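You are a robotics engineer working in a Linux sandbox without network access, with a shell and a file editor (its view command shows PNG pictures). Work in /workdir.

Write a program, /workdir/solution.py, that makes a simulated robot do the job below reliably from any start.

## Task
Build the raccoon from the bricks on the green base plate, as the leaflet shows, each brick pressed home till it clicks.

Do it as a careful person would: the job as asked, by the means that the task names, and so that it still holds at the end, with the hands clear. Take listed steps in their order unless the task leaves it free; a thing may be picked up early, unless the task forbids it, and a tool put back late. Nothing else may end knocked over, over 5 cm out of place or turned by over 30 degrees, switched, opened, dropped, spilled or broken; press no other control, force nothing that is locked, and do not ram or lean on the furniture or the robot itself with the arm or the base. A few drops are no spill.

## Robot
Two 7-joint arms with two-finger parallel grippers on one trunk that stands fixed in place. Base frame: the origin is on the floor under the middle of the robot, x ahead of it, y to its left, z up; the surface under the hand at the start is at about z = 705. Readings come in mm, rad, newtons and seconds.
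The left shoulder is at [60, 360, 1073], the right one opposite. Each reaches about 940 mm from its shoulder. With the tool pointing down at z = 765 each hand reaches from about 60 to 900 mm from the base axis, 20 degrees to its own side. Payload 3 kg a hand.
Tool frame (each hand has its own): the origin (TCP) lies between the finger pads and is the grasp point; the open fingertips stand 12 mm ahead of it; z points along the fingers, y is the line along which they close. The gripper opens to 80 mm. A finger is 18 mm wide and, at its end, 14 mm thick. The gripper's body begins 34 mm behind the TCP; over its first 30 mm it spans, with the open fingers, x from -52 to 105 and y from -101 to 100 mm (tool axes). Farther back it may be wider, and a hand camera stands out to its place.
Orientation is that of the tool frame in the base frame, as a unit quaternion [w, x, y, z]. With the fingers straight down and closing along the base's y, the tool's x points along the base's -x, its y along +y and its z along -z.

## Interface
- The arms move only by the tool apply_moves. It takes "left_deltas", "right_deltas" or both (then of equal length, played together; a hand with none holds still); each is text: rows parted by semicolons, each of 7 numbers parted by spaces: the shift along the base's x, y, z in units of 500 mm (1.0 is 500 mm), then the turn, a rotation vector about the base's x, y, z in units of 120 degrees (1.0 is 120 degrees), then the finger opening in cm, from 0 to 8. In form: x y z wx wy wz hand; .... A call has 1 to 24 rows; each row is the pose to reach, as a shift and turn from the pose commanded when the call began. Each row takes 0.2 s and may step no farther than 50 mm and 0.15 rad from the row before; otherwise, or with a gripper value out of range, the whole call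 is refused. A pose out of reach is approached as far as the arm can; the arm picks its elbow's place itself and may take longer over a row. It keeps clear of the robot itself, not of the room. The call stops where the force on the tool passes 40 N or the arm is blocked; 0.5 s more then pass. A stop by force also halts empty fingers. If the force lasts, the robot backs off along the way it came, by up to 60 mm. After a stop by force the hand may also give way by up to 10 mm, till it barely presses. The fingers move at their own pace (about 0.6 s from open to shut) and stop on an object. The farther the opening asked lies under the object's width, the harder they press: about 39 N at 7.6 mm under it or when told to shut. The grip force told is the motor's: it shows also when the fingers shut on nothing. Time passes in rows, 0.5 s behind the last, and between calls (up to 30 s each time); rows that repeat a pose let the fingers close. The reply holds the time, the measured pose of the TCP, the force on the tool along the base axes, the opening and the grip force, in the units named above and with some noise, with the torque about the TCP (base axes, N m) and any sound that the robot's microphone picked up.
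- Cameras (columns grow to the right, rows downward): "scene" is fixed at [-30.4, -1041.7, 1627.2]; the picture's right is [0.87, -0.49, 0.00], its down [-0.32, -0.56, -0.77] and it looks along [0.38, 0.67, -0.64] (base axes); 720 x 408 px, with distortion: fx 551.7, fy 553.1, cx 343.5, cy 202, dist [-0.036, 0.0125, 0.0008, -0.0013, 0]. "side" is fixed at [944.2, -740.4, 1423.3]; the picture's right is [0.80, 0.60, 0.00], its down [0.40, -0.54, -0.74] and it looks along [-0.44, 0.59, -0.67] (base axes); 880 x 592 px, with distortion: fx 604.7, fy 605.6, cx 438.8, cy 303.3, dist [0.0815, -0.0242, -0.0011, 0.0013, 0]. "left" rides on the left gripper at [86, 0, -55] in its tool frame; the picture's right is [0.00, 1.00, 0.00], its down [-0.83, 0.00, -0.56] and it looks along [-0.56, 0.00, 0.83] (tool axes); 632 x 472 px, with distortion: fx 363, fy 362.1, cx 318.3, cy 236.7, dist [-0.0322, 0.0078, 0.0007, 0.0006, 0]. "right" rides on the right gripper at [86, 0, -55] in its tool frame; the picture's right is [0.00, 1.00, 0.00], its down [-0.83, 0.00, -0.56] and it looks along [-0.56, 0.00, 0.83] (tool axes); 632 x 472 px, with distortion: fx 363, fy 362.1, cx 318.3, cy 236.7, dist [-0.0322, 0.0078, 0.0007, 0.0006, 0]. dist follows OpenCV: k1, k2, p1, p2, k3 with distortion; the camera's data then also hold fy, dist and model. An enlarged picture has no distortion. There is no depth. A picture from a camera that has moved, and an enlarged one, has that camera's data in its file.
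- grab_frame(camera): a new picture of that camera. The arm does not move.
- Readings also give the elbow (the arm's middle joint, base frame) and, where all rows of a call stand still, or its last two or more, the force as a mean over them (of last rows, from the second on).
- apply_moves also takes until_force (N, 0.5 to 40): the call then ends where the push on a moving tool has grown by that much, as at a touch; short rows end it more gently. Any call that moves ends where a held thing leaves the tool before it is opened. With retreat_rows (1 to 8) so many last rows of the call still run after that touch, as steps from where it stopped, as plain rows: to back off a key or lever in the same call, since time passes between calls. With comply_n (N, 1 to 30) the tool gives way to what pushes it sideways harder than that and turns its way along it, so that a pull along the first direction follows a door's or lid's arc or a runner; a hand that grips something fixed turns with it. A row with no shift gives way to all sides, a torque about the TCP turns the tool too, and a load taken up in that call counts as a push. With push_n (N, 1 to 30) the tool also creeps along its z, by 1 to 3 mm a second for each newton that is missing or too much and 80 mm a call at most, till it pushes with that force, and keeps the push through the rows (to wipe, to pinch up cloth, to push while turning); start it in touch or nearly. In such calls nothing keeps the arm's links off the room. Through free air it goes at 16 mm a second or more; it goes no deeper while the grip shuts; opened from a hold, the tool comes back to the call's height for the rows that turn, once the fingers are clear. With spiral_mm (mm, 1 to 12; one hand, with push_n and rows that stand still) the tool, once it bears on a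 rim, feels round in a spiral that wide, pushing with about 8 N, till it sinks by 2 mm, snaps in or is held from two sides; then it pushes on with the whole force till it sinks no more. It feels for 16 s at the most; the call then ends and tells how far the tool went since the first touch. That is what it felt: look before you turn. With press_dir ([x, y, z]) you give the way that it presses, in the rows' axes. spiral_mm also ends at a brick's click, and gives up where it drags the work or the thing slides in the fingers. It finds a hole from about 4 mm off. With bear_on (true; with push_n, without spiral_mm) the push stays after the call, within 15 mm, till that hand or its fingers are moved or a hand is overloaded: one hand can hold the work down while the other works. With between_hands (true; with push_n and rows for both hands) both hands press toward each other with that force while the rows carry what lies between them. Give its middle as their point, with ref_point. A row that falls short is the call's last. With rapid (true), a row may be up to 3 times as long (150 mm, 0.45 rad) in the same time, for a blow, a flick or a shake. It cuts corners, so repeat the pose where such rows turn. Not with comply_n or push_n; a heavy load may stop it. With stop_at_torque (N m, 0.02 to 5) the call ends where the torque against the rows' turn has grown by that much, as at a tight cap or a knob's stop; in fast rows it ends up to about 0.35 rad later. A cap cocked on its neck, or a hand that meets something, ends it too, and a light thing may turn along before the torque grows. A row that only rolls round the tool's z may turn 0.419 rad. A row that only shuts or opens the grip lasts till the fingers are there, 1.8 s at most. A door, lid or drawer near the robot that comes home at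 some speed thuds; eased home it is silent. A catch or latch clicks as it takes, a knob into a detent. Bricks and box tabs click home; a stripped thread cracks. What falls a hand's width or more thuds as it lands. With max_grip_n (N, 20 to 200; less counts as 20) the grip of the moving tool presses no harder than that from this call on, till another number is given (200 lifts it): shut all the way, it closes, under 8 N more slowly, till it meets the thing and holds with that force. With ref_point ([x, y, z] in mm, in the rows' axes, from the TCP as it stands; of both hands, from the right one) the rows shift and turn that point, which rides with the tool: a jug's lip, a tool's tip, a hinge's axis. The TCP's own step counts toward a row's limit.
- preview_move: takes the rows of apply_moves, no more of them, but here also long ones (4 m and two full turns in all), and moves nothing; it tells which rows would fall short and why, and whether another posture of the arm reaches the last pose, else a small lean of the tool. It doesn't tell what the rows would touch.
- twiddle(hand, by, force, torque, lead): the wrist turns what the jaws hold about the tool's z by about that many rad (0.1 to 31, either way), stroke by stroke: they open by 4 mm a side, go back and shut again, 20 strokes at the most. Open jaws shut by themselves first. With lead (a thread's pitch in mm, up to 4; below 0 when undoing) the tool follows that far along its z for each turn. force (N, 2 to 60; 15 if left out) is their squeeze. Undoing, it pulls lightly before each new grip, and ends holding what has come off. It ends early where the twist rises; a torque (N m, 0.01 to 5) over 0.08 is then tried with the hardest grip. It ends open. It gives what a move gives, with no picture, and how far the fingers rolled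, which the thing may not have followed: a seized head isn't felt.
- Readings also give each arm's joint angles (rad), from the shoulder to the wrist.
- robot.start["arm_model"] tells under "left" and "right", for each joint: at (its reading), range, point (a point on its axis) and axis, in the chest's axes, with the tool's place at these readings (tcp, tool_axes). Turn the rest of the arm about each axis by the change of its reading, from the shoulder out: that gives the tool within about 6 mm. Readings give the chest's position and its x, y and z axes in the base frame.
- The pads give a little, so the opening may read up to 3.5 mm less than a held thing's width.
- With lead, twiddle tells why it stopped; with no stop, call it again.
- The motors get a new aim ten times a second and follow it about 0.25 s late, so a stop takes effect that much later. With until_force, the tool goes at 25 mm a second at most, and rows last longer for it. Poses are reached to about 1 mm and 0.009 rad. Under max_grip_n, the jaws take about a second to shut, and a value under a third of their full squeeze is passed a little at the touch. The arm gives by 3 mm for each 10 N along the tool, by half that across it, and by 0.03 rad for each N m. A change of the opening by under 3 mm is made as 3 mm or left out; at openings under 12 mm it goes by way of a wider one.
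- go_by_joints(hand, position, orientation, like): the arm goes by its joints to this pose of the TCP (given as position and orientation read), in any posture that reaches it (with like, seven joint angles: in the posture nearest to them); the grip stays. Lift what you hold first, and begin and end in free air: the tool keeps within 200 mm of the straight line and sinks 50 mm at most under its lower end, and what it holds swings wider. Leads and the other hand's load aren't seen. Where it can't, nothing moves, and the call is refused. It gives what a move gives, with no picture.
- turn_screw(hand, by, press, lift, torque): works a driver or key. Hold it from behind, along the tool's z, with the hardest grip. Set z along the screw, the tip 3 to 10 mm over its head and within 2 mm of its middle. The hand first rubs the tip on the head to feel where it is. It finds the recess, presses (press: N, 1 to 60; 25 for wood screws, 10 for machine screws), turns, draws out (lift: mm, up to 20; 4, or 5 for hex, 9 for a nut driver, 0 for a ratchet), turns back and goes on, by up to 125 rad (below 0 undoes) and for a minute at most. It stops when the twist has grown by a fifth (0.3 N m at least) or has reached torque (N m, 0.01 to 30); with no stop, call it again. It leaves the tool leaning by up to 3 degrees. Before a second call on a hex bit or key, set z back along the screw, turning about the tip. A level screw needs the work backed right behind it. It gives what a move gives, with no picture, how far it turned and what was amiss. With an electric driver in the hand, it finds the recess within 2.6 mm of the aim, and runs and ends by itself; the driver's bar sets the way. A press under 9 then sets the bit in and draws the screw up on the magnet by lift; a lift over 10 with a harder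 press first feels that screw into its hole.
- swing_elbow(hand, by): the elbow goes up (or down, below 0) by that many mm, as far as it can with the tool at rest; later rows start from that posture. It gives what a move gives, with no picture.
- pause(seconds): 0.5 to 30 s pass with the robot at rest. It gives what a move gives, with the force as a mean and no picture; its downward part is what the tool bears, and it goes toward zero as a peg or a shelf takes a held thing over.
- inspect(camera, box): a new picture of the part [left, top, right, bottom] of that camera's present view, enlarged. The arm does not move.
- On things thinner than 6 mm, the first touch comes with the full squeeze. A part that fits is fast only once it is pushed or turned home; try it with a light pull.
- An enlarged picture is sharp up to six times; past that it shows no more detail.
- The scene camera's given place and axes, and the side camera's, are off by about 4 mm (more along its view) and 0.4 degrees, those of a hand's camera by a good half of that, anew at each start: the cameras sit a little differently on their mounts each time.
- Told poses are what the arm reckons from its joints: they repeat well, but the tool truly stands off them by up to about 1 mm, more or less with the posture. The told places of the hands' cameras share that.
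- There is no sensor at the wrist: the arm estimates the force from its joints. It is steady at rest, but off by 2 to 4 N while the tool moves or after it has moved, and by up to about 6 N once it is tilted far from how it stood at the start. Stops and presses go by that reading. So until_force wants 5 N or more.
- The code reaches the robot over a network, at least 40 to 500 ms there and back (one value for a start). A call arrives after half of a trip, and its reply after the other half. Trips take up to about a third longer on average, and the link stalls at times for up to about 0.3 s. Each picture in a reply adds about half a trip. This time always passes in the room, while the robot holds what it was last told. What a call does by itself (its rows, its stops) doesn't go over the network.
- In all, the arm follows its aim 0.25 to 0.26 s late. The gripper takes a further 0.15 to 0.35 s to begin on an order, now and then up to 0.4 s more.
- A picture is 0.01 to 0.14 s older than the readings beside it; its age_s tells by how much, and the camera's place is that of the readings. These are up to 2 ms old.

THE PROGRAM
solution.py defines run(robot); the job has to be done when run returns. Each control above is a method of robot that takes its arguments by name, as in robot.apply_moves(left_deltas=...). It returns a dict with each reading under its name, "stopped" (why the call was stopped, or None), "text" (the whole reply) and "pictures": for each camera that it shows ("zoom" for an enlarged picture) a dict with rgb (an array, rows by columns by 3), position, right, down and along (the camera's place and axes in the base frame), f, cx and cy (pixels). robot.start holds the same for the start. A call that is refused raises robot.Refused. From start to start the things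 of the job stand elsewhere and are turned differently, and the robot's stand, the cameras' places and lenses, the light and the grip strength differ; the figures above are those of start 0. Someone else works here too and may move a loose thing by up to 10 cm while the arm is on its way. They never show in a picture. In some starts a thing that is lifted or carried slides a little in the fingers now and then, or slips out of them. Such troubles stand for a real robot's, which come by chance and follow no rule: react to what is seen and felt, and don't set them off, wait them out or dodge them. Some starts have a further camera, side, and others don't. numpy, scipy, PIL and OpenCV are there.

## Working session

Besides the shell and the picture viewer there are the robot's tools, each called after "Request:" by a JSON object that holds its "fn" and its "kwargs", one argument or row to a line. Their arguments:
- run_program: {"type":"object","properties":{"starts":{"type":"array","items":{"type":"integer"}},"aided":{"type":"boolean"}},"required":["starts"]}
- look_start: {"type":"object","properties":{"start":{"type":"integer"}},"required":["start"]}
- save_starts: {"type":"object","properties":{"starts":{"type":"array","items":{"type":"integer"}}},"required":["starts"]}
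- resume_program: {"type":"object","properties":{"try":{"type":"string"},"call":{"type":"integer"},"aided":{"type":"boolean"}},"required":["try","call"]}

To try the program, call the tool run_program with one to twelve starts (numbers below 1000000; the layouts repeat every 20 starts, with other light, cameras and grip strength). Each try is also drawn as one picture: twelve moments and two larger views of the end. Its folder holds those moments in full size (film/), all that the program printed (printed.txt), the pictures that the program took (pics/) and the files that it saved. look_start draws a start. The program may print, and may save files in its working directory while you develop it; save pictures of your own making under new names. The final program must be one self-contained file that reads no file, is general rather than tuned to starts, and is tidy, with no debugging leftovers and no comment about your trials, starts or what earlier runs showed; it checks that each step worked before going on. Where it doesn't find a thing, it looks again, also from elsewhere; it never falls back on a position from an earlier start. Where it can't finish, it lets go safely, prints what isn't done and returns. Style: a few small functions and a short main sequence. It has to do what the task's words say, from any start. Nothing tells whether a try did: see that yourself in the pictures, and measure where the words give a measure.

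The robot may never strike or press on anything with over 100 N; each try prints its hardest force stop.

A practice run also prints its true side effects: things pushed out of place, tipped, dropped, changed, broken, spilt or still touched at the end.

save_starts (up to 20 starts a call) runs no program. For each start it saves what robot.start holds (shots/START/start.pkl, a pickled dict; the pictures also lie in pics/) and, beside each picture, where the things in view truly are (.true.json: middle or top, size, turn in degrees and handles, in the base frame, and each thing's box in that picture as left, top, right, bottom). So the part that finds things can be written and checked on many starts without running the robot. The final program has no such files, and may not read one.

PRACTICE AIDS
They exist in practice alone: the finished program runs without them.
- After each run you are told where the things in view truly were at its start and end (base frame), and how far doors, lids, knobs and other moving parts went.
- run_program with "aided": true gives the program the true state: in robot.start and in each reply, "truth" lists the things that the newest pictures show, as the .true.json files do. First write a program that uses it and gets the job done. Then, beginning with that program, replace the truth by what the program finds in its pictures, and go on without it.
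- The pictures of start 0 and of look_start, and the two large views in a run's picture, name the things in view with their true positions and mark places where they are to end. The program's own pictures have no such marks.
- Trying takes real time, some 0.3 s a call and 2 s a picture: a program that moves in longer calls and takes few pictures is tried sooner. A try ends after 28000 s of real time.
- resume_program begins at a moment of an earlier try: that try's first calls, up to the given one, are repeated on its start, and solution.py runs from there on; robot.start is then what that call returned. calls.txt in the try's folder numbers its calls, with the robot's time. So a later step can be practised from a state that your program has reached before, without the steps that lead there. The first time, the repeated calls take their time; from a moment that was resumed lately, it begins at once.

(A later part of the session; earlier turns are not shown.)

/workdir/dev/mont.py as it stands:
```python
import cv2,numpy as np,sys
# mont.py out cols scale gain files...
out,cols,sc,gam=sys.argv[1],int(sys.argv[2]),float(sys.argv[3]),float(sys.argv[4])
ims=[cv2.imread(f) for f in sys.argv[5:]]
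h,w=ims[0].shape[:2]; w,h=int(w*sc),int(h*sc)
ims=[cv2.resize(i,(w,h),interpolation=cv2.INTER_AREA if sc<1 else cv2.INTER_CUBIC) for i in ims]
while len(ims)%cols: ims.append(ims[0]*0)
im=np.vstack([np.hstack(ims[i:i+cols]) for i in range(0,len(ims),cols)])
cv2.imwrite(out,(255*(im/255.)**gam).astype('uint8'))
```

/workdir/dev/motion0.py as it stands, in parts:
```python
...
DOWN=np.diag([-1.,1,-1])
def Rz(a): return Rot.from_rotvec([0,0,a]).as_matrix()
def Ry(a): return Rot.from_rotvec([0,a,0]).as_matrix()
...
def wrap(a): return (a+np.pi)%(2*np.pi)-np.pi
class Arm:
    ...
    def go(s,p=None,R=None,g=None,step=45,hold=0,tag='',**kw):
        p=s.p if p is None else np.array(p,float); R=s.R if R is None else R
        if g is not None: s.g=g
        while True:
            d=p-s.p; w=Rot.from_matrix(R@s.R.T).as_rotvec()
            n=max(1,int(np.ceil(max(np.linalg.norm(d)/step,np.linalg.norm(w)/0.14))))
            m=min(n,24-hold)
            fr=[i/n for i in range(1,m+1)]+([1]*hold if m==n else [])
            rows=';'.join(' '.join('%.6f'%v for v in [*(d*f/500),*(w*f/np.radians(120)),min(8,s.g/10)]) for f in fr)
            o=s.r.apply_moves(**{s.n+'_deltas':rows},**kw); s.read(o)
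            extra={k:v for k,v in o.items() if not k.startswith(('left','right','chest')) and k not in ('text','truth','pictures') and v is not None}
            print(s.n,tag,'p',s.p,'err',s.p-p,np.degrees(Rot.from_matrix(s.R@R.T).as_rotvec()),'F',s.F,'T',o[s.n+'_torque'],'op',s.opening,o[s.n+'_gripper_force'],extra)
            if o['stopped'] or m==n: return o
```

Request:
{"fn": "resume_program", "kwargs": {
  "try": "runs/003_start0",
  "call": 33,
  "aided": true
}}

```text
start 0: the program ran to its end; ended at 91 s after 59 calls; force stops 1, the hardest at 42 N; side effects: none; picture: runs/004_start0/film.png
truly, at the start (base frame, mm): light green base plate middle [500.0, -199.0, 710.0], turned -160.0 degrees; black two-by-three brick middle [535.0, 159.0, 723.0], turned 101.0 degrees; black two-by-three brick middle [597.0, -432.0, 723.0], turned -176.0 degrees; black two-by-two brick middle [596.0, -369.0, 723.0], turned 94.0 degrees; grey two-by-six brick middle [526.0, -401.0, 723.0], turned 92.0 degrees; white two-by-two brick middle [617.0, 107.0, 723.0], turned 95.0 degrees; white two-by-two brick middle [586.0, 278.0, 723.0], turned 96.0 degrees; grey two-by-two sloped brick middle [606.0, -514.0, 723.0], turned -161.0 degrees; grey two-by-two sloped brick middle [445.0, -568.0, 723.0], turned 147.0 degrees; black two-by-two sloped brick middle [468.0, 120.0, 723.0], turned 101.0 degrees; white two-by-four brick middle [518.0, 250.0, 723.0], turned -79.0 degrees; black two-by-six brick middle [452.0, 229.0, 723.0], turned -81.0 degrees; grey two-by-four brick middle [598.0, 193.0, 723.0], turned 100.0 degrees; black two-by-two sloped brick middle [553.0, -538.0, 723.0], turned -105.0 degrees; black two-by-two sloped brick middle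 [434.0, -357.0, 723.0], turned -19.0 degrees; wooden play tray middle [539.0, 172.0, 712.0], turned -81.0 degrees
truly, at the end (base frame, mm): light green base plate middle [497.0, -201.0, 710.0], turned -160.0 degrees; black two-by-three brick middle [535.0, 159.0, 723.0], turned 101.0 degrees; black two-by-three brick middle [515.0, -203.0, 725.0], turned -70.0 degrees; black two-by-two brick middle [596.0, -369.0, 723.0], turned 94.0 degrees; grey two-by-six brick middle [526.0, -401.0, 723.0], turned 92.0 degrees; white two-by-two brick middle [617.0, 107.0, 723.0], turned 95.0 degrees; white two-by-two brick middle [586.0, 278.0, 723.0], turned 96.0 degrees; grey two-by-two sloped brick middle [606.0, -514.0, 723.0], turned -161.0 degrees; grey two-by-two sloped brick middle [445.0, -568.0, 723.0], turned 147.0 degrees; black two-by-two sloped brick middle [468.0, 120.0, 723.0], turned 101.0 degrees; white two-by-four brick middle [518.0, 250.0, 723.0], turned -79.0 degrees; black two-by-six brick middle [452.0, 229.0, 723.0], turned -81.0 degrees; grey two-by-four brick middle [598.0, 193.0, 723.0], turned 100.0 degrees; black two-by-two sloped brick middle [553.0, -538.0, 723.0], turned -105.0 degrees; black two-by-two sloped brick middle [434.0, -357.0, 723.0], turned -19.0 degrees; left birch drawer middle [531.0, -156.0, 591.0], slid to 0.0 (shut 0.0, open 304.0)
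truly, parts that move: left birch drawer slides from 0 (shut) to 304 (open) mm: 0 at the start, 0 to 0 on the way, 0 at the end
, 0.255, 2.416, -0.29, 0.361, -1.386]
[1, 0, 0] [ 0.2 -0.5  0.8] [0. 0. 0.] [0.033, 0.387, 0.255, 2.414, -0.29, 0.361, -1.388]
[-1, 0, 0] [0.1 0.2 0.9] [0. 0. 0.] [0.033, 0.387, 0.255, 2.416, -0.29, 0.36, -1.384]
[-1, 0, 0] [0.4 0.7 1. ] [0. 0. 0.] [0.035, 0.386, 0.255, 2.417, -0.29, 0.36, -1.382]
[-1, 0, 0] [-0.2  0.1  0.8] [0. 0. 0.] [0.035, 0.384, 0.255, 2.423, -0.29, 0.358, -1.382]
[0.3, 0, 0] [-0.4  0.2  0.8] [0. 0. 0.] [0.035, 0.384, 0.255, 2.423, -0.29, 0.358, -1.382]
[0.3, 0, 0] [ 0.3 -0.3  0.8] [0. 0. 0.] [0.033, 0.384, 0.255, 2.419, -0.29, 0.358, -1.384]
[0.3, 0, 0] [-0.1 -0.2  0.8] [0. 0. 0.] [0.033, 0.384, 0.255, 2.421, -0.29, 0.358, -1.384]
[0.3, 0, 0] [0.2 0.6 0.8] [0. 0. 0.] [0.035, 0.386, 0.255, 2.417, -0.29, 0.36, -1.382]
[0.3, 0, 0] [-0.1  0.1  0.9] [0. 0. 0.] [0.033, 0.386, 0.255, 2.419, -0.29, 0.36, -1.384]
[0, 0, -3] [-0.3  0.3  1. ] [0. 0. 0.] [0.037, 0.393, 0.251, 2.416, -0.295, 0.353, -1.379]
[0, 0, -3] [-0.2  0.2  1. ] [0. 0. 0.] [0.042, 0.401, 0.246, 2.414, -0.3, 0.347, -1.375]
[0, 0, -3] [ 0.3 -0.   0.6] [0. 0. 0.] [0.045, 0.412, 0.241, 2.41, -0.307, 0.34, -1.372]
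[0, 0, -3] [ 0.5 -0.2  1.2] [-0.16 -0.03 -0.  ] [0.047, 0.419, 0.236, 2.409, -0.311, 0.335, -1.368]
[0, 0, 3] [ 0.2 -0.2  0.8] [0. 0. 0.] [0.044, 0.412, 0.241, 2.41, -0.305, 0.342, -1.372]
[0, 0, 3] [0.3 0.1 0.9] [0. 0. 0.] [0.04, 0.403, 0.246, 2.412, -0.302, 0.347, -1.375]
[0, 0, 3] [0.1 0.3 0.7] [0. 0. 0.] [0.037, 0.394, 0.251, 2.414, -0.297, 0.354, -1.379]
[0, 0, 3] [0.3 0.1 0.7] [0. 0. 0.] [0.033, 0.387, 0.257, 2.416, -0.291, 0.36, -1.382]
[0, 10, 0] [ 0.4 -0.1  0.6] [-0.16 -0.03 -0.  ] [0.051, 0.393, 0.258, 2.405, -0.293, 0.367, -1.363]
[0, 10, 0] [0.1 0.2 0.7] [-0.16 -0.03 -0.  ] [0.068, 0.4, 0.26, 2.393, -0.297, 0.374, -1.342]
[0, -10, 0] [ 0.4 -0.2  0.9] [0. 0. 0.] [0.047, 0.393, 0.26, 2.405, -0.295, 0.365, -1.363]
[0, -10, 0] [0.  0.2 0.6] [0. 0. 0.] [0.03, 0.387, 0.258, 2.417, -0.293, 0.358, -1.382]
[0, 0, -10] [-0.2  0.6  0.3] [-0.    0.    0.16] [0.044, 0.415, 0.241, 2.409, -0.312, 0.339, -1.367]
[0, 0, 10] [-0.2  0.1  0.7] [0. 0. 0.] [0.03, 0.386, 0.258, 2.417, -0.295, 0.36, -1.379]
[0, 0, -10] [0.4 0.1 0.3] [-0.    0.    0.16] [0.042, 0.417, 0.243, 2.409, -0.314, 0.339, -1.367]
[0, 0, 10] [ 0.2 -0.2  0.8] [0. 0. 0.] [0.028, 0.386, 0.26, 2.417, -0.297, 0.36, -1.379]
[0, 0, -10] [0.2 0.4 1.1] [-0.    0.    0.16] [0.04, 0.414, 0.244, 2.41, -0.314, 0.34, -1.367]
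[0, 0, 10] [-0.1 -0.2  1.3] [-0.16 -0.03 -0.  ] [0.026, 0.386, 0.262, 2.417, -0.297, 0.36, -1.379]
```

```bash
cd /workdir; d=$(ls -d runs/* | tail -1); grep -v -E '^(left_|right_|chest|right joints)' $d/printed.txt | cut -c1-430 | head -60
```

```text
right step p [ 519.8 -201.1  728.5] err [0. 0. 1.] [0. 0. 0.] F [-7.8 -4.1 34.7] T [-0.07, 0.35, -0.02] op 31.0 39.0 {'time': 40.9}
right step p [ 519.8 -201.1  728.5] err [0. 0. 1.] [0. 0. 0.] F [-8.5 -4.4 37.4] T [-0.06, 0.35, -0.05] op 31.0 39.2 {'time': 42.1}
right step p [ 521.1 -201.8  728.5] err [ 1.3 -0.7  1. ] [0. 0. 0.] F [ 0.8 -1.   3.6] T [-0.02, 0.25, -0.17] op 31.0 38.7 {'stopped': 'stopped in row 2 (right hand): the force on the tool passed its limit at 42 N (the readings are from after the stop); the commanded pose is now the measured one', 'time': 43.2, 'stops so far': '1, the hardest at 42 N', 'stopped in row 2 (right hand)': 'the force on the tool passed its limit at
time: 43.2
stops so far: 1, the hardest at 42 N
stopped in row 2 (right hand): the force on the tool passed its limit at 42 N (the readings are from after the stop); the commanded pose is now the measured one
right rest p [ 520.7 -201.5  728.5] err [-0.4  0.3  0. ] [-0.    0.    0.09] F [ 0.7 -1.4  3.9] T [0.02, 0.12, -0.13] op 31.0 38.6 {'time': 44.4, 'stops so far': '1, the hardest at 42 N'}
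right open p [ 521.  -201.4  728.5] err [0.3 0.1 0. ] [0. 0. 0.] F [-0.1 -1.6  4.3] T [0.14, 0.19, -0.1] op 44.1 0.5 {'time': 45.6, 'stops so far': '1, the hardest at 42 N'}
right up p [ 520.  -201.7  787.8] err [-1.  -0.3 -0.7] [0. 0. 0.] F [0.8 0.2 1. ] T [0.03, 0.18, -0.05] op 44.1 0.1 {'time': 46.7, 'stops so far': '1, the hardest at 42 N'}
[('light green base plate', [497.0, -201.0, 710.0], -160.0, 0, [705.0, 716.0]), ('black two-by-three brick', [535.0, 159.0, 723.0], 101.0, 0, [711.0, 734.0]), ('black two-by-three brick', [515.0, -203.0, 725.0], -70.0, 0, [713.0, 737.0]), ('black two-by-two brick', [596.0, -369.0, 723.0], 94.0, 0, [711.0, 734.0]), ('grey two-by-six brick', [526.0, -401.0, 723.0], 92.0, 0, [711.0, 734.0]), ('white two-by-two brick', [617.0, 107
right up p [ 520.  -201.4  797.1] err [ 0.   0.3 -0.7] [0. 0. 0.] F [ 0.9  0.2 -0.8] T [0.09, 0.21, -0.08] op 44.1 0.0 {'time': 47.8, 'stops so far': '1, the hardest at 42 N'}
[0, 0, 0] [-0.2  0.3  0.6] [0. 0. 0.] [0.037, 0.384, 0.255, 2.421, -0.29, 0.358, -1.382]
[0, 0, 0] [-0.1  0.3  0.6] [0. 0. 0.] [0.037, 0.384, 0.255, 2.421, -0.29, 0.358, -1.382]
[0, 0.2, 0] [-0.1  0.1  0.6] [0. 0. 0.] [0.037, 0.384, 0.255, 2.421, -0.29, 0.358, -1.382]
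[0, 0.2, 0] [-0.1 -0.1  0.6] [0. 0. 0.] [0.037, 0.384, 0.255, 2.421, -0.29, 0.358, -1.382]
[0, 0.2, 0] [-0.1 -0.3  0.6] [0. 0. 0.] [0.037, 0.384, 0.255, 2.421, -0.29, 0.358, -1.382]
[0, 0.2, 0] [0.5 0.4 0.8] [0. 0. 0.] [0.038, 0.386, 0.255, 2.419, -0.29, 0.358, -1.381]
[0, 0.2, 0] [0.5 0.2 0.8] [0. 0. 0.] [0.038, 0.386, 0.255, 2.419, -0.29, 0.358, -1.381]
[0, 0.2, 0] [0.5 0.  0.8] [0. 0. 0.] [0.038, 0.386, 0.255, 2.419, -0.29, 0.358, -1.381]
[0, -0.2, 0] [0.5 0.2 0.8] [0. 0. 0.] [0.038, 0.386, 0.255, 2.419, -0.29, 0.358, -1.381]
[0, -0.2, 0] [0.5 0.4 0.8] [0. 0. 0.] [0.038, 0.386, 0.255, 2.419, -0.29, 0.358, -1.381]
[0, -0.2, 0] [0.5 0.6 0.8] [0. 0. 0.] [0.038, 0.386, 0.255, 2.419, -0.29, 0.358, -1.381]
[0, -0.2, 0] [ 0.1 -0.3  0.8] [0. 0. 0.] [0.037, 0.384, 0.255, 2.421, -0.29, 0.358, -1.382]
[0, -0.2, 0] [0.1 0.  0.8] [0. 0. 0.] [0.037, 0.384, 0.255, 2.421, -0.29, 0.358, -1.382]
[0, -0.2, 0] [0.1 0.1 0.8] [0. 0. 0.] [0.037, 0.384, 0.255, 2.421, -0.29, 0.358, -1.382]
[0, -0.2, 0] [0.1 0.3 0.8] [0. 0. 0.] [0.037, 0.384, 0.255, 2.421, -0.29, 0.358, -1.382]
[0, -0.2, 0] [0.1 0.5 0.8] [0. 0. 0.] [0.037, 0.384, 0.255, 2.421, -0.29, 0.358, -1.382]
[0, 1, 0] [ 0.1 -0.5  0.8] [0. 0. 0.] [0.037, 0.384, 0.255, 2.421, -0.29, 0.358, -1.382]
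[0, 1, 0] [0.1 0.4 0.7] [0. 0. 0.] [0.04, 0.386, 0.255, 2.419, -0.29, 0.358, -1.379]
[0, 1, 0] [0.8 0.4 1. ] [0. 0. 0.] [0.04, 0.386, 0.255, 2.417, -0.29, 0.36, -1.377]
[0, -1, 0] [0.2 0.4 0.9] [0. 0. 0.] [0.038, 0.386, 0.255, 2.419, -0.29, 0.358, -1.379]
[0, -1, 0] [ 0.4 -0.1  0.9] [0. 0. 0.] [0.037, 0.384, 0.255, 2.419, -0.29, 0.358, -1.382]
[0, -1, 0] [ 0.1 -0.   0.9] [0. 0. 0.] [0.035, 0.384, 0.255, 2.423, -0.29, 0.358, -1.382]
[1, 0, 0] [-0.1 -0.2  0.8] [0. 0. 0.] [0.033, 0.384, 0.255, 2.419, -0.29, 0.358, -1.384]
[1, 0, 0] [0.2 0.1 1.1] [0. 0. 0.] [0.033, 0.387, 0.255, 2.416, -0.29, 0.361, -1.386]
[1, 0, 0] [ 0.2 -0.5  0.8] [0. 0. 0.] [0.033, 0.387, 0.255, 2.414, -0.29, 0.361, -1.388]
[-1, 0, 0] [0.1 0.2 0.9] [0. 0. 0.] [0.033, 0.387, 0.255, 2.416, -0.29, 0.36, -1.384]
[-1, 0, 0] [0.4 0.7 1. ] [0. 0. 0.] [0.035, 0.386, 0.255, 2.417, -0.29, 0.36, -1.382]
[-1, 0, 0] [-0.2  0.1  0.8] [0. 0. 0.] [0.035, 0.384, 0.255, 2.423, -0.29, 0.358, -1.382]
[0.3, 0, 0] [-0.4  0.2  0.8] [0. 0. 0.] [0.035, 0.384, 0.255, 2.423, -0.29, 0.358, -1.382]
[0.3, 0, 0] [ 0.3 -0.3  0.8] [0. 0. 0.] [0.033, 0.384, 0.255, 2.419, -0.29, 0.358, -1.384]
[0.3, 0, 0] [-0.1 -0.2  0.8] [0. 0. 0.] [0.033, 0.384, 0.255, 2.421, -0.29, 0.358, -1.384]
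[0.3, 0, 0] [0.2 0.6 0.8] [0. 0. 0.] [0.035, 0.386, 0.255, 2.417, -0.29, 0.36, -1.382]
[0.3, 0, 0] [-0.1  0.1  0.9] [0. 0. 0.] [0.033, 0.386, 0.255, 2.419, -0.29, 0.36, -1.384]
[0, 0, -3] [-0.3  0.3  1. ] [0. 0. 0.] [0.037, 0.393, 0.251, 2.416, -0.295, 0.353, -1.379]
[0, 0, -3] [-0.2  0.2  1. ] [0. 0. 0.] [0.042, 0.401, 0.246, 2.414, -0.3, 0.347, -1.375]
[0, 0, -3] [ 0.3 -0.   0.6] [0. 0. 0.] [0.045, 0.412, 0.241, 2.41, -0.307, 0.34, -1.372]
[0, 0, -3] [ 0.5 -0.2  1.2] [-0.16 -0.03 -0.  ] [0.047, 0.419, 0.236, 2.409, -0.311, 0.335, -1.368]
[0, 0, 3] [ 0.2 -0.2  0.8] [0. 0. 0.] [0.044, 0.412, 0.241, 2.41, -0.305, 0.342, -1.372]
[0, 0, 3] [0.3 0.1 0.9] [0. 0. 0.] [0.04, 0.403, 0.246, 2.412, -0.302, 0.347, -1.375]
[0, 0, 3] [0.1 0.3 0.7] [0. 0. 0.] [0.037, 0.394, 0.251, 2.414, -0.297, 0.354, -1.379]
[0, 0, 3] [0.3 0.1 0.7] [0. 0. 0.] [0.033, 0.387, 0.257, 2.416, -0.291, 0.36, -1.382]
[0, 10, 0] [ 0.4 -0.1  0.6] [-0.16 -0.03 -0.  ] [0.051, 0.393, 0.258, 2.405, -0.293, 0.367, -1.363]
[0, 10, 0] [0.1 0.2 0.7] [-0.16 -0.03 -0.  ] [0.068, 0.4, 0.26, 2.393, -0.297, 0.374, -1.342]
[0, -10, 0] [ 0.4 -0.2  0.9] [0. 0. 0.] [0.047, 0.393, 0.26, 2.405, -0.295, 0.365, -1.363]
[0, -10, 0] [0.  0.2 0.6] [0. 0. 0.] [0.03, 0.387, 0.258, 2.417, -0.293, 0.358, -1.382]
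[0, 0, -10] [-0.2  0.6  0.3] [-0.    0.    0.16] [0.044, 0.415, 0.241, 2.409, -0.312, 0.339, -1.367]
[0, 0, 10] [-0.2  0.1  0.7] [0. 0. 0.] [0.03, 0.386, 0.258, 2.417, -0.295, 0.36, -1.379]
[0, 0, -10] [0.4 0.1 0.3] [-0.    0.    0.16] [0.042, 0.417, 0.243, 2.409, -0.314, 0.339, -1.367]
[0, 0, 10] [ 0.2 -0.2  0.8] [0. 0. 0.] [0.028, 0.386, 0.26, 2.417, -0.297, 0.36, -1.379]
```

```bash
cd /workdir
cat dev/motion0.py > solution.py; cat >> solution.py <<'E'
def run(robot):
    a=Arm(robot,'right')
    T=robot.start['truth']
    plate=[t for t in T if 'plate' in t['name']][0]
    py=np.radians(plate['yaw']+180); pc=np.array(plate['centre'])
    for name,u,v,layer,turn,mode in (('black two-by-three brick',16,-8,0,90,0),('black two-by-two brick',48,0,0,0,1),('grey two-by-six brick',16,0,1,90,2)):
        b=[t for t in T if t['name']==name and t['centre'][1]<-200][0]
        c=np.array(b['centre']); y=np.radians((b['yaw']+45)%180-45); z=b['foot_top_z'][0]
        R=Rz(y)@DOWN
        a.go([c[0],c[1],900],R,50,tag='over')
        a.go([c[0],c[1],z+70],R,50,tag='hover')
        a.go([c[0],c[1],z+19],R,step=15,tag='down')
        a.go(g=0,tag='shut')
        a.go([c[0],c[1],850],R,tag='lift')
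        t=pc+Rz(py)@[u,v,0]; t[2]=711.4+19.2*layer+19
        R=Rz(wrap(py+np.radians(turn if layer==0 else 0)))@DOWN
        a.go([t[0],t[1],850],R,tag='carry')
        a.go(t+[0,0,15],R,tag='hover')
        robot.grab_frame(camera='right')
        robot.inspect(camera='right',box=[188,276,448,472])
        if mode==0:
            for i in range(12):
                a.go(a.p+[0,.2 if i<8 else -.4,0],tag='tiny')
                robot.grab_frame(camera='right')
            a.go(t+[0,0,7],R,tag='near')
            for i in range(22):
                o=a.go(a.p-[0,0,1],hold=2,tag='step')
                if 'click' in o['text'] or o['stopped']: print(o['text']); break
        elif mode==1:
            o=a.go(t-[0,0,2],R,step=2,until_force=6,tag='touch')
            o=a.go(hold=12,push_n=30,tag='push'); print(o['text'])
        else:
            o=a.go(t-[0,0,2],R,step=2,until_force=6,tag='touch')
            o=a.go(hold=12,push_n=30,spiral_mm=3,tag='spiral'); print(o['text'])
        a.go(hold=2,tag='rest')
        robot.grab_frame(camera='right')
        a.go(g=44,tag='open')
        a.go(a.p+[0,0,60],R,tag='up')
        o=robot.grab_frame(camera='right')
        print([(t['name'],t['centre'],t.get('yaw'),t.get('tilt'),t.get('foot_top_z')) for t in o['truth'] if abs(t['centre'][1]+200)<80])
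        a.go(t+[0,0,150],R,tag='up')
E
```

```text
(no output)
```

Request:
{"fn": "run_program", "kwargs": {
  "starts": [0],
  "aided": true
}}

```text
start 0: the program ran to its end; ended at 110 s after 89 calls; force stops 0; side effects: none; picture: runs/005_start0/film.png
truly, at the start (base frame, mm): light green base plate middle [500.0, -199.0, 710.0], turned -160.0 degrees; black two-by-three brick middle [535.0, 159.0, 723.0], turned 101.0 degrees; black two-by-three brick middle [597.0, -432.0, 723.0], turned -176.0 degrees; black two-by-two brick middle [596.0, -369.0, 723.0], turned 94.0 degrees; grey two-by-six brick middle [526.0, -401.0, 723.0], turned 92.0 degrees; white two-by-two brick middle [617.0, 107.0, 723.0], turned 95.0 degrees; white two-by-two brick middle [586.0, 278.0, 723.0], turned 96.0 degrees; grey two-by-two sloped brick middle [606.0, -514.0, 723.0], turned -161.0 degrees; grey two-by-two sloped brick middle [445.0, -568.0, 723.0], turned 147.0 degrees; black two-by-two sloped brick middle [468.0, 120.0, 723.0], turned 101.0 degrees; white two-by-four brick middle [518.0, 250.0, 723.0], turned -79.0 degrees; black two-by-six brick middle [452.0, 229.0, 723.0], turned -81.0 degrees; grey two-by-four brick middle [598.0, 193.0, 723.0], turned 100.0 degrees; black two-by-two sloped brick middle [553.0, -538.0, 723.0], turned -105.0 degrees; black two-by-two sloped brick middle [434.0, -357.0, 723.0], turned -19.0 degrees; wooden play tray middle [539.0, 172.0, 712.0], turned -81.0 degrees
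truly, at the end (base frame, mm): light green base plate middle [498.0, -199.0, 710.0], turned -160.0 degrees; black two-by-three brick middle [535.0, 159.0, 723.0], turned 101.0 degrees; black two-by-three brick middle [516.0, -201.0, 723.0], turned -70.0 degrees; black two-by-two brick middle [545.0, -182.0, 725.0], turned 20.0 degrees; grey two-by-six brick middle [516.0, -193.0, 746.0], turned 20.0 degrees; white two-by-two brick middle [617.0, 107.0, 723.0], turned 95.0 degrees; white two-by-two brick middle [586.0, 278.0, 723.0], turned 96.0 degrees; grey two-by-two sloped brick middle [606.0, -514.0, 723.0], turned -161.0 degrees; grey two-by-two sloped brick middle [445.0, -568.0, 723.0], turned 147.0 degrees; black two-by-two sloped brick middle [468.0, 120.0, 723.0], turned 101.0 degrees; white two-by-four brick middle [518.0, 250.0, 723.0], turned -79.0 degrees; black two-by-six brick middle [452.0, 229.0, 723.0], turned -81.0 degrees; grey two-by-four brick middle [598.0, 193.0, 723.0], turned 100.0 degrees; black two-by-two sloped brick middle [553.0, -538.0, 723.0], turned -105.0 degrees; black two-by-two sloped brick middle [434.0, -357.0, 723.0], turned -19.0 degrees; wooden play tray middle [539.0, 172.0, 712.0], turned -81.0 degrees
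truly, parts that move: left birch drawer slides from 0 (shut) to 304 (open) mm: 0 at the start, 0 to 0 on the way, 0 at the end
 -0.08] F [-0.1  0.  -1.2] T [0.1, 0.03, -0.05] op 30.7 38.9 {'stopped': "stopped in row 8 (right hand): the force on the tool changed by as much as was asked; the commanded pose now lies on the row's line, as far along as the tool got", 'time': 86.7, 'stopped in row 8 (right hand)': "the force on the tool changed by as much as was asked; the commanded pose now lies on the row's line, as far along as the tool got"}
right spiral p [ 517.7 -192.2  753. ] err [ 2.4  1.4 -1.5] [-0.3   0.41  0.7 ] F [-1.   1.   5.6] T [0.24, 0.1, 0.02] op 30.7 39.0 {'time': 103.9, 'the right tool went since the first touch': [2.0, 1.3, -0.9]}
time: 103.9
left_position: [639.0, 270.0, 953.7]
left_orientation: [-0.002, 0.002, 1.0, 0.001]
left_ft_force: [-0.4, -0.3, 1.1]
left_mean force: [1.33, 0.56, 0.37]
left_torque: [0.07, -0.15, -0.11]
left_opening: 80.0
left_gripper_force: 0.0
left_joint angles: [0.086, 0.253, 0.072, 2.056, -0.026, 0.838, 0.168]
left_elbow: [217.8, 341.0, 1357.9]
right_position: [517.7, -192.2, 753.0]
right_orientation: [-0.004, -0.179, 0.984, -0.001]
right_ft_force: [-1.0, 1.0, 5.6]
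right_mean force: [0.46, -0.17, 8.95]
right_torque: [0.24, 0.1, 0.02]
right_opening: 30.7
right_gripper_force: 39.0
right_joint angles: [0.365, 0.499, -0.01, 2.384, 0.019, 0.267, -0.023]
right_elbow: [268.9, -280.7, 1310.9]
right joints allow a turn about the tool's z of: [2.793, -4.363]
the right tool went since the first touch: [2.0, 1.3, -0.9]
chest position: [-0.0, 0.2, 1073.1]
chest axes: [[1.0, 0.0, 0.0001], [0.0, 1.0, 0.0], [-0.0001, 0.0, 1.0]]
right rest p [ 517.7 -192.2  753. ] err [0. 0. 0.] [0. 0. 0.] F [-1.2  0.8  6.2] T [0.13, 0.07, -0.05] op 30.7 39.1 {'time': 105.2}
right open p [ 517.7 -192.3  753. ] err [ 0.  -0.1  0. ] [-0.   -0.   -0.11] F [ 0.4  0.4 -0.5] T [0.05, 0.16, -0.07] op 43.8 0.1 {'time': 107.5}
right up p [ 516.6 -193.6  810.5] err [-1.1 -1.3 -2.5] [-0.06  0.34 -0.55] F [ 0.   0.7 -0.5] T [-0.04, 0.02, 0.04] op 43.8 0.1 {'time': 108.7}
[('light green base plate', [498.0, -199.0, 710.0], -160.0, 0, [705.0, 716.0]), ('black two-by-three brick', [516.0, -201.0, 723.0], -70.0, 0, [711.0, 735.0]), ('black two-by-two brick', [545.0, -182.0, 725.0], 20.0, 7, [711.0, 739.0]), ('grey two-by-six brick', [516.0, -193.0, 746.0], 20.0, 1, [734.0, 759.0]), ('left birch drawer', [531.0, -156.0, 591.0], None, None, None)]
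right up p [ 515.3 -193.9  899.2] err [ 0.26 -0.37 -0.4 ] [ 0.02 -0.11  0.04] F [-0.4 -1.6 -0.5] T [0.28, 0.16, -0.2] op 43.8 0.1 {'time': 109.9}
```

```bash
cd /workdir; d=$(ls -d runs/* | tail -1); grep -v -E '^(left_|right_|chest|right joints|right (over|lift|carry))' $d/printed.txt | cut -c1-400 | head -62; ls $d/pics/*.png | tr '\n' ' '
```

```text
right hover p [ 596.9 -431.9  781.7] err [-0.1  0.1  0.7] [-0.11 -0.12  0.01] F [0.6 0.8 0.7] T [-0.05, 0.21, -0.08] op 49.9 0.0 {'time': 3.3}
right down p [ 597.3 -432.   729.5] err [ 0.3  0.  -0.5] [ 0.   -0.11 -0.1 ] F [ 0.6 -0.1  0.2] T [0.02, 0.29, 0.03] op 49.9 0.0 {'time': 4.7}
right shut p [ 597.1 -432.   729.6] err [-0.2  0.   0.1] [0. 0. 0.] F [ 0.5 -0.1  0. ] T [0.03, 0.27, 0.03] op 30.7 39.5 {'time': 6.5}
right hover p [ 518.4 -201.7  744.7] err [ 0.63 -0.65 -0.7 ] [-0.07 -0.09 -0.05] F [ 0.8 -0.5  1.4] T [0.06, 0.14, -0.07] op 30.7 39.0 {'time': 12.5}
right tiny p [ 518.4 -201.6  744.9] err [ 0.  -0.1  0.2] [-0.09  0.07 -0.  ] F [ 0.8 -0.6  1. ] T [0.07, 0.14, -0.09] op 30.7 39.2 {'time': 13.8}
right tiny p [ 518.9 -200.7  744.8] err [ 0.5  0.7 -0.1] [0. 0. 0.] F [ 0.3 -1.2  1.2] T [0.1, 0.05, -0.12] op 30.7 39.4 {'time': 14.8}
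right tiny p [ 518.9 -200.8  744.8] err [ 0.  -0.3  0. ] [0. 0. 0.] F [ 0.5 -1.3  1.2] T [0.11, 0.06, -0.12] op 30.7 39.4 {'time': 15.9}
right tiny p [ 518.9 -200.8  744.8] err [ 0.  -0.2  0. ] [0. 0. 0.] F [ 0.3 -1.3  1.2] T [0.12, 0.05, -0.13] op 30.7 38.4 {'time': 17.0}
right tiny p [ 518.9 -200.8  744.8] err [ 0.  -0.2  0. ] [0. 0. 0.] F [ 0.5 -1.3  1.2] T [0.1, 0.06, -0.12] op 30.7 38.8 {'time': 18.0}
right tiny p [ 518.9 -200.8  744.8] err [ 0.  -0.2  0. ] [0. 0. 0.] F [ 0.3 -1.3  1.3] T [0.13, 0.07, -0.13] op 30.7 38.7 {'time': 19.1}
right tiny p [ 517.9 -200.3  744.7] err [-1.   0.3 -0.1] [0. 0. 0.] F [ 1.  -1.8  1. ] T [0.2, 0.09, -0.13] op 30.7 38.9 {'time': 20.1}
right tiny p [ 518.6 -199.3  744.5] err [ 0.7  0.8 -0.2] [0. 0. 0.] F [ 1.4 -1.5 -0.5] T [0.12, 0.14, -0.11] op 30.7 39.2 {'time': 21.2}
right tiny p [ 518.6 -199.3  744.6] err [0.  0.4 0.1] [0. 0. 0.] F [ 1.4 -1.5 -0.6] T [0.15, 0.15, -0.12] op 30.7 38.5 {'time': 22.3}
right tiny p [ 518.  -200.3  744.9] err [-0.6 -0.6  0.3] [0. 0. 0.] F [ 0.7 -0.5 -0.6] T [0.04, 0.1, -0.08] op 30.7 38.9 {'time': 23.3}
right tiny p [ 518.9 -200.9  744.6] err [ 0.9 -0.2 -0.3] [0. 0. 0.] F [ 1.2 -0.2  0.1] T [0.0, 0.22, -0.09] op 30.7 39.0 {'time': 24.4}
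right tiny p [ 518.9 -200.8  744.6] err [0.  0.5 0. ] [0. 0. 0.] F [ 1.2 -0.2  0. ] T [-0.01, 0.23, -0.09] op 30.7 39.0 {'time': 25.5}
right near p [ 517.5 -201.6  738.4] err [-0.27 -0.55  1.  ] [-0.16 -0.03 -0.05] F [ 0.  -0.3  0. ] T [0.03, 0.1, -0.02] op 30.7 38.6 {'time': 26.5}
right step p [ 517.3 -201.3  737. ] err [-0.2  0.3 -0.4] [0. 0. 0.] F [-0.4  0.3  0.9] T [-0.01, 0.09, -0.01] op 30.7 39.0 {'time': 27.8}
right step p [ 517.4 -201.1  736.1] err [0.1 0.2 0.1] [0. 0. 0.] F [ 0.6 -0.8  1.6] T [0.08, 0.23, 0.0] op 30.7 38.6 {'time': 29.0}
right step p [ 517.6 -201.4  735.1] err [ 0.2 -0.3  0. ] [0. 0. 0.] F [ 0.9 -1.1  0.8] T [0.1, 0.25, 0.0] op 30.7 39.3 {'time': 30.2}
right step p [ 517.5 -201.2  734. ] err [-0.1  0.2 -0.1] [0. 0. 0.] F [0.2 0.  1.2] T [0.0, 0.15, -0.05] op 30.7 39.8 {'time': 31.5}
right step p [ 517.6 -201.2  734. ] err [0.1 0.  1. ] [ 0.09 -0.07  0.  ] F [0.1 0.  3.8] T [-0.03, 0.11, -0.05] op 30.7 38.9 {'time': 32.7}
right step p [ 517.8 -201.1  733.9] err [0.2 0.1 0.9] [ 0.03 -0.16  0.  ] F [-1.1 -0.4  7.8] T [-0.08, 0.05, -0.08] op 30.7 38.5 {'time': 34.0}
right step p [ 518.1 -201.1  734. ] err [0.3 0.  1.1] [0. 0. 0.] F [-2.4 -0.5  9.6] T [-0.13, 0.08, -0.08] op 30.7 38.9 {'time': 35.2}
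right step p [ 518.3 -201.2  734. ] err [ 0.2 -0.1  1. ] [ 0.03 -0.16  0.  ] F [-2.9 -0.2 13.1] T [0.03, 0.08, -0.02] op 30.7 38.4 {'time': 36.5}
right step p [ 518.5 -201.2  734. ] err [0.2 0.  1. ] [0.06 0.09 0.41] F [-0.2 -0.5  9.8] T [0.06, 0.11, -0.04] op 30.7 39.3 {'time': 37.7}
right step p [ 518.8 -200.9  733.9] err [0.3 0.3 0.9] [0. 0. 0.] F [-1.1 -0.6 13.8] T [-0.18, -0.03, -0.08] op 30.7 38.8 {'time': 38.9}
right step p [ 519.2 -201.   731.6] err [ 0.4 -0.1 -1.3] [-0.06  0.32  0.  ] F [ 0.3 -0.9 10.2] T [-0.06, 0.17, -0.15] op 30.7 39.1 {'time': 40.2}
right step p [ 519.2 -201.   731.5] err [0.  0.  0.9] [0. 0. 0.] F [-1.4 -1.1 13.9] T [0.01, 0.24, -0.08] op 30.7 38.8 {'time': 41.4}
right step p [ 519.2 -201.   731.3] err [0.  0.  0.8] [0. 0. 0.] F [-2.  -1.3 15.8] T [-0.03, 0.26, -0.05] op 30.7 39.6 {'time': 42.7}
right step p [ 519.2 -201.   731.3] err [0. 0. 1.] [0. 0. 0.] F [-2.3 -1.4 16.4] T [-0.05, 0.25, -0.05] op 30.7 39.3 {'time': 43.9}
right step p [ 519.1 -201.   729.7] err [-0.1  0.  -0.6] [ 0.03 -0.16  0.  ] F [ 0.4 -1.2 12.3] T [-0.07, -0.04, -0.12] op 31.0 39.0 {'time': 45.1, 'heard': 'click'}
time: 45.1
heard: click
right rest p [ 519.2 -200.9  729.6] err [ 0.1  0.1 -0.1] [0. 0. 0.] F [-1.6 -1.6 16. ] T [0.31, 0.55, 0.15] op 30.7 39.1 {'time': 46.4}
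right open p [ 519.3 -201.   729.5] err [ 0.1 -0.1 -0.1] [0. 0. 0.] F [ 0.9 -0.4 -0.1] T [0.07, 0.21, 0.06] op 43.8 0.0 {'time': 48.3}
right up p [ 517.1 -202.2  782.5] err [-2.2 -1.2 -7. ] [-0.15  0.38 -0.21] F [-0.2  1.2  1. ] T [-0.1, 0.14, -0.08] op 43.8 0.0 {'time': 49.4}
[('light green base plate', [500.0, -199.0, 710.0], -160.0, 0, [705.0, 716.0]), ('black two-by-three brick', [518.0, -200.0, 723.0], -70.0, 0, [711.0, 735.0]), ('left birch drawer', [531.0, -156.0, 591.0], None, None, None)]
right up p [ 518.2 -200.4  881.1] err [0.43 0.65 0.7 ] [ 0.    0.   -0.05] F [ 1.6  0.1 -0.3] T [0.07, 0.21, -0.04] op 43.8 0.0 {'time': 50.8}
right hover p [ 595.9 -368.2  780.4] err [-0.1  0.8 -0.6] [0.08 0.08 0.46] F [ 0.3 -0.5  0.1] T [0.05, 0.16, -0.01] op 49.9 0.1 {'time': 53.9}
right down p [ 595.8 -369.1  730.1] err [-0.2 -0.1  0.1] [-0.15 -0.33 -0.11] F [ 0.6  0.6 -0.8] T [-0.03, 0.07, -0.01] op 49.9 0.0 {'time': 55.5}
right shut p [ 595.8 -369.   730.1] err [0.  0.1 0. ] [0. 0. 0.] F [ 0.8  0.7 -0.5] T [-0.03, 0.06, 0.02] op 30.7 38.8 {'time': 57.2}
right hover p [ 545.4 -182.3  748.4] err [0.29 0.28 3.  ] [ 0.02 -0.11 -0.19] F [-1.4 -0.5  9.8] T [0.14, 0.24, 0.1] op 31.0 39.8 {'time': 62.4}
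right touch p [ 545.4 -182.6  748.4] err [ 0.29 -0.02 20.  ] [ 0.04 -0.23 -0.19] F [1.2 0.3 1.1] T [0.09, 0.08, 0.05] op 30.7 38.7 {'stopped': "stopped in row 3 (right hand): the force on the tool changed by as much as was asked; the commanded pose now lies on the row's line, as far along as the tool got", 'time': 64.0, 'stopped in row 3 (right hand)': "the force on the tool changed by as much as 
right push p [ 546.1 -181.8  731.2] err [  0.7   0.8 -17.2] [ 0.1  -0.56  0.  ] F [-5.4 -1.7 25.8] T [0.11, 0.17, 0.02] op 31.3 39.2 {'time': 67.3}
time: 67.3
right rest p [ 546.  -181.8  731.2] err [-0.1  0.   0. ] [ 0.13 -0.09  0.  ] F [-5.4 -1.5 25.2] T [0.13, 0.11, 0.0] op 31.3 39.2 {'time': 68.5}
right open p [ 546.  -181.7  731. ] err [ 0.   0.1 -0.2] [0. 0. 0.] F [ 0.1  1.  -0.5] T [-0.01, 0.17, -0.05] op 44.1 0.1 {'time': 70.5}
right up p [ 544.1 -182.4  779.4] err [ -1.9  -0.7 -11.6] [-0.08  0.45 -0.08] F [-0.6 -0.1 -0.6] T [0.08, 0.01, -0.12] op 44.1 0.1 {'time': 71.5}
[('light green base plate', [496.0, -200.0, 710.0], -160.0, 0, [705.0, 716.0]), ('black two-by-three brick', [514.0, -202.0, 723.0], -70.0, 0, [711.0, 735.0]), ('black two-by-two brick', [544.0, -182.0, 727.0], 20.0, 15, [711.0, 742.0]), ('left birch drawer', [531.0, -156.0, 591.0], None, None, None)]
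right up p [ 545.3 -183.7  880.2] err [ 0.19 -1.12 -0.2 ] [-0.08  0.45 -0.19] F [ 0.4 -0.7 -0.1] T [0.14, 0.13, -0.04] op 44.1 0.1 {'time': 73.0}
right hover p [ 526.7 -400.2  781.6] err [0.7 0.8 0.6] [-0.16 -0.   -0.06] F [ 0.3  0.5 -0.1] T [-0.03, 0.15, -0.1] op 50.2 0.0 {'time': 76.7}
right down p [ 525.7 -401.   729.5] err [-0.3  0.  -0.5] [-0.16 -0.   -0.06] F [-0.1 -0.5  1.5] T [0.03, 0.19, 0.05] op 50.2 0.1 {'time': 78.1}
right shut p [ 525.5 -401.   729.5] err [-0.2  0.   0. ] [0. 0. 0.] F [-0.1 -0.6  1.4] T [0.03, 0.2, 0.04] op 30.7 39.5 {'time': 79.3}
right hover p [ 515.  -193.6  765.3] err [-0.04 -0.07  0.7 ] [-0.27  0.19 -0.08] F [-0.4  0.   0. ] T [0.05, 0.03, -0.07] op 30.7 39.1 {'time': 84.1}
right touch p [ 515.3 -193.6  754.5] err [ 0.26 -0.07  6.9 ] [ 0.11  0.02 -0.08] F [-0.1  0.  -1.2] T [0.1, 0.03, -0.05] op 30.7 38.9 {'stopped': "stopped in row 8 (right hand): the force on the tool changed by as much as was asked; the commanded pose now lies on the row's line, as far along as the tool got", 'time': 86.7, 'stopped in row 8 (right hand)': "the force on the tool changed by as much 
right spiral p [ 517.7 -192.2  753. ] err [ 2.4  1.4 -1.5] [-0.3   0.41  0.7 ] F [-1.   1.   5.6] T [0.24, 0.1, 0.02] op 30.7 39.0 {'time': 103.9, 'the right tool went since the first touch': [2.0, 1.3, -0.9]}
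time: 103.9
the right tool went since the first touch: [2.0, 1.3, -0.9]
right rest p [ 517.7 -192.2  753. ] err [0. 0. 0.] [0. 0. 0.] F [-1.2  0.8  6.2] T [0.13, 0.07, -0.05] op 30.7 39.1 {'time': 105.2}
right open p [ 517.7 -192.3  753. ] err [ 0.  -0.1  0. ] [-0.   -0.   -0.11] F [ 0.4  0.4 -0.5] T [0.05, 0.16, -0.07] op 43.8 0.1 {'time': 107.5}
right up p [ 516.6 -193.6  810.5] err [-1.1 -1.3 -2.5] [-0.06  0.34 -0.55] F [ 0.   0.7 -0.5] T [-0.04, 0.02, 0.04] op 43.8 0.1 {'time': 108.7}
runs/005_start0/pics/000_left.png runs/005_start0/pics/000_right.png runs/005_start0/pics/000_scene.png runs/005_start0/pics/000_side.png runs/005_start0/pics/010_right.png runs/005_start0/pics/011_zoom.png runs/005_start0/pics/013_right.png runs/005_start0/pics/015_right.png runs/005_start0/pics/017_right.png runs/005_start0/pics/019_right.png runs/005_start0/pics/022_right.png runs/005_start0/pics/024_right.png runs/005_start0/pics/026_right.png runs/005_start0/pics/028_right.png runs/005_start0/pics/030_right.png runs/005_start0/pics/033_right.png runs/005_start0/pics/035_right.png runs/005_start0/pics/037_right.png runs/005_start0/pics/058_right.png runs/005_start0/pics/062_right.png runs/005_start0/pics/073_right.png runs/005_start0/pics/074_zoom.png runs/005_start0/pics/079_right.png runs/005_start0/pics/083_right.png runs/005_start0/pics/094_right.png runs/005_start0/pics/095_zoom.png runs/005_start0/pics/100_right.png runs/005_start0/pics/103_right.png 
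```

```bash
cd /workdir
python3 - <<'E'
import cv2,json,numpy as np
np.set_printoptions(precision=2,suppress=True)
d='runs/005_start0/pics/'
ids=[10,13,15,17,19,22,24,26,28,30,33,35,37]
g=lambda i: cv2.GaussianBlur(cv2.imread(d+'%03d_right.png'%i)[...,1],(0,0),1)
g0=g(10); m=np.zeros_like(g0); m[170:330,40:230]=1; m[170:330,410:620]=1; m[170:270,40:620]=1
p0=cv2.goodFeaturesToTrack(g0,150,0.02,6,mask=m)
c=json.load(open(d+'010_right.json')); K=np.array([[c['f'],0,c['cx']],[0,c['fy'],c['cy']],[0,0,1]]); D=np.array(c['dist'],float)
R=np.array([c['right'],c['down'],c['along']]); n=cv2.undistortPoints(p0,K,D)[:,0]; r=np.c_[n,np.ones(len(n))]@R
P=c['position']+r*((714-c['position'][2])/r[:,2])[:,None]
for i in ids:
    p,st,_=cv2.calcOpticalFlowPyrLK(g0,g(i),p0,None,winSize=(21,21))
    ok,rv,tv=cv2.solvePnP(P,p,K,D,cv2.Rodrigues(R)[0],(-R@c['position']).reshape(3,1),True)
    Ri=cv2.Rodrigues(rv)[0]; pos=(-Ri.T@tv).ravel(); ci=json.load(open(d+'%03d_right.json'%i))
    t=np.array([0,40.6,93.8]); Rt=np.array([ci['right'],ci['down'],ci['along']])
    print(i,pos+Ri.T@t-c['position']-R.T@t,np.array(ci['position'])+Rt.T@t-c['position']-R.T@t)
E
d=runs/005_start0/pics; python3 dev/mont.py dev/a.jpg 2 1 0.7 $d/011_zoom.png $d/074_zoom.png $d/094_right.png $d/095_zoom.png
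```

```text
10 [-0.  0.  0.] [-0.  0.  0.]
13 [ 0.09 -0.53  0.54] [ 0.04 -0.08  0.32]
15 [0.55 0.74 0.29] [0.44 1.03 0.15]
17 [0.5  1.01 0.17] [0.45 1.04 0.15]
19 [0.51 0.86 0.22] [0.45 1.04 0.15]
22 [0.47 1.08 0.13] [0.45 1.04 0.15]
24 [0.58 0.46 0.42] [0.45 1.04 0.15]
26 [-0.27  0.94  0.41] [-0.27  1.43  0.32]
28 [0.15 2.18 0.16] [0.23 2.44 0.33]
30 [0.17 2.18 0.17] [0.34 2.44 0.33]
33 [-0.34  0.98  0.27] [-0.6   1.52  0.14]
35 [0.53 0.59 0.15] [0.43 0.73 0.23]
37 [0.56 0.61 0.22] [0.44 0.73 0.33]
```

View /workdir/dev/a.jpg

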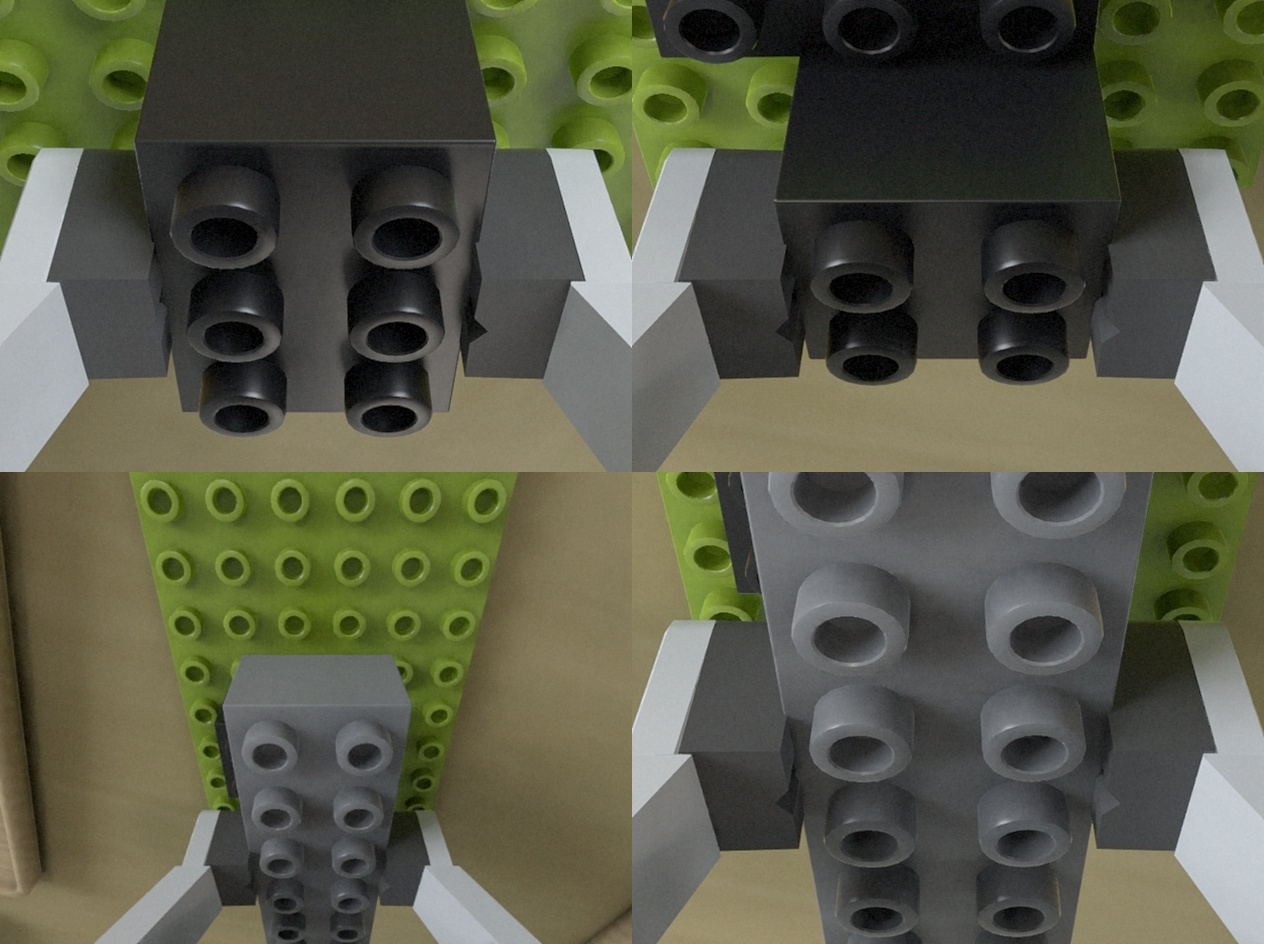

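```bash
cd /workdir
cat dev/motion0.py | sed 's/^            print(s.n,tag/            if o["stopped"] or np.linalg.norm(s.p-p)>2 and m==n: print(s.n,tag/' > solution.py; cat >> solution.py <<'E'
def run(robot):
    A={h:Arm(robot,h) for h in ('left','right')}
    T=robot.start['truth']; log=[]
    def snap(a,tag,box=None):
        o=robot.grab_frame(camera=a.n) if box is None else robot.inspect(camera=a.n,box=box)
        p=list(o['pictures'].values())[0]
        log.append(dict(tag=tag,hand=a.n,pic=p,p=a.p,R=a.R,truth=o.get('truth'),keys=list(o)))
        return p
    for h,y in (('left',170),('right',-420)):
        a=A[h]; a.go([550,y,1056],Ry(np.radians(34))@DOWN); snap(a,'survey')
    plate=[t for t in T if 'plate' in t['name']][0]; pc=np.array(plate['centre'])
    rng=np.random.default_rng(int(pc[0]))
    for h,sg,n in (('left',1,2),('right',-1,3)):
        a=A[h]; B=[t for t in T if 'brick' in t['name'] and sg*(t['centre'][1]-pc[1])>0]
        a.go([420,pc[1]+sg*350,1000],DOWN)
        for i in rng.permutation(len(B))[:n]:
            b=B[i]; c=np.array(b['centre']); R=Rz(np.radians((b['yaw']+90)%180-90))@DOWN
            a.go([c[0],c[1],800],R,50); p=snap(a,'hover')
        a.go([400,pc[1]+sg*400,950],DOWN)
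    h,sg=(('left',1),('right',-1))[int(pc[0])%2]; a=A[h]
    az=np.arctan2(pc[1]-sg*360,pc[0]-60)
    for yaw,lean in ((-70,0),(0,30),(50,0),(150,0)):
        R=Rz(az-sg*np.radians(yaw))@Ry(np.radians(lean))@DOWN
        a.go(pc-R@(np.array([86,0,-55])+200*np.array([-.45,0,.89])),R,80); snap(a,'plate')
    print(log[0]['keys'])
    pickle.dump(log,open('log.pkl','wb'))
E
```

```text
(no output)
```

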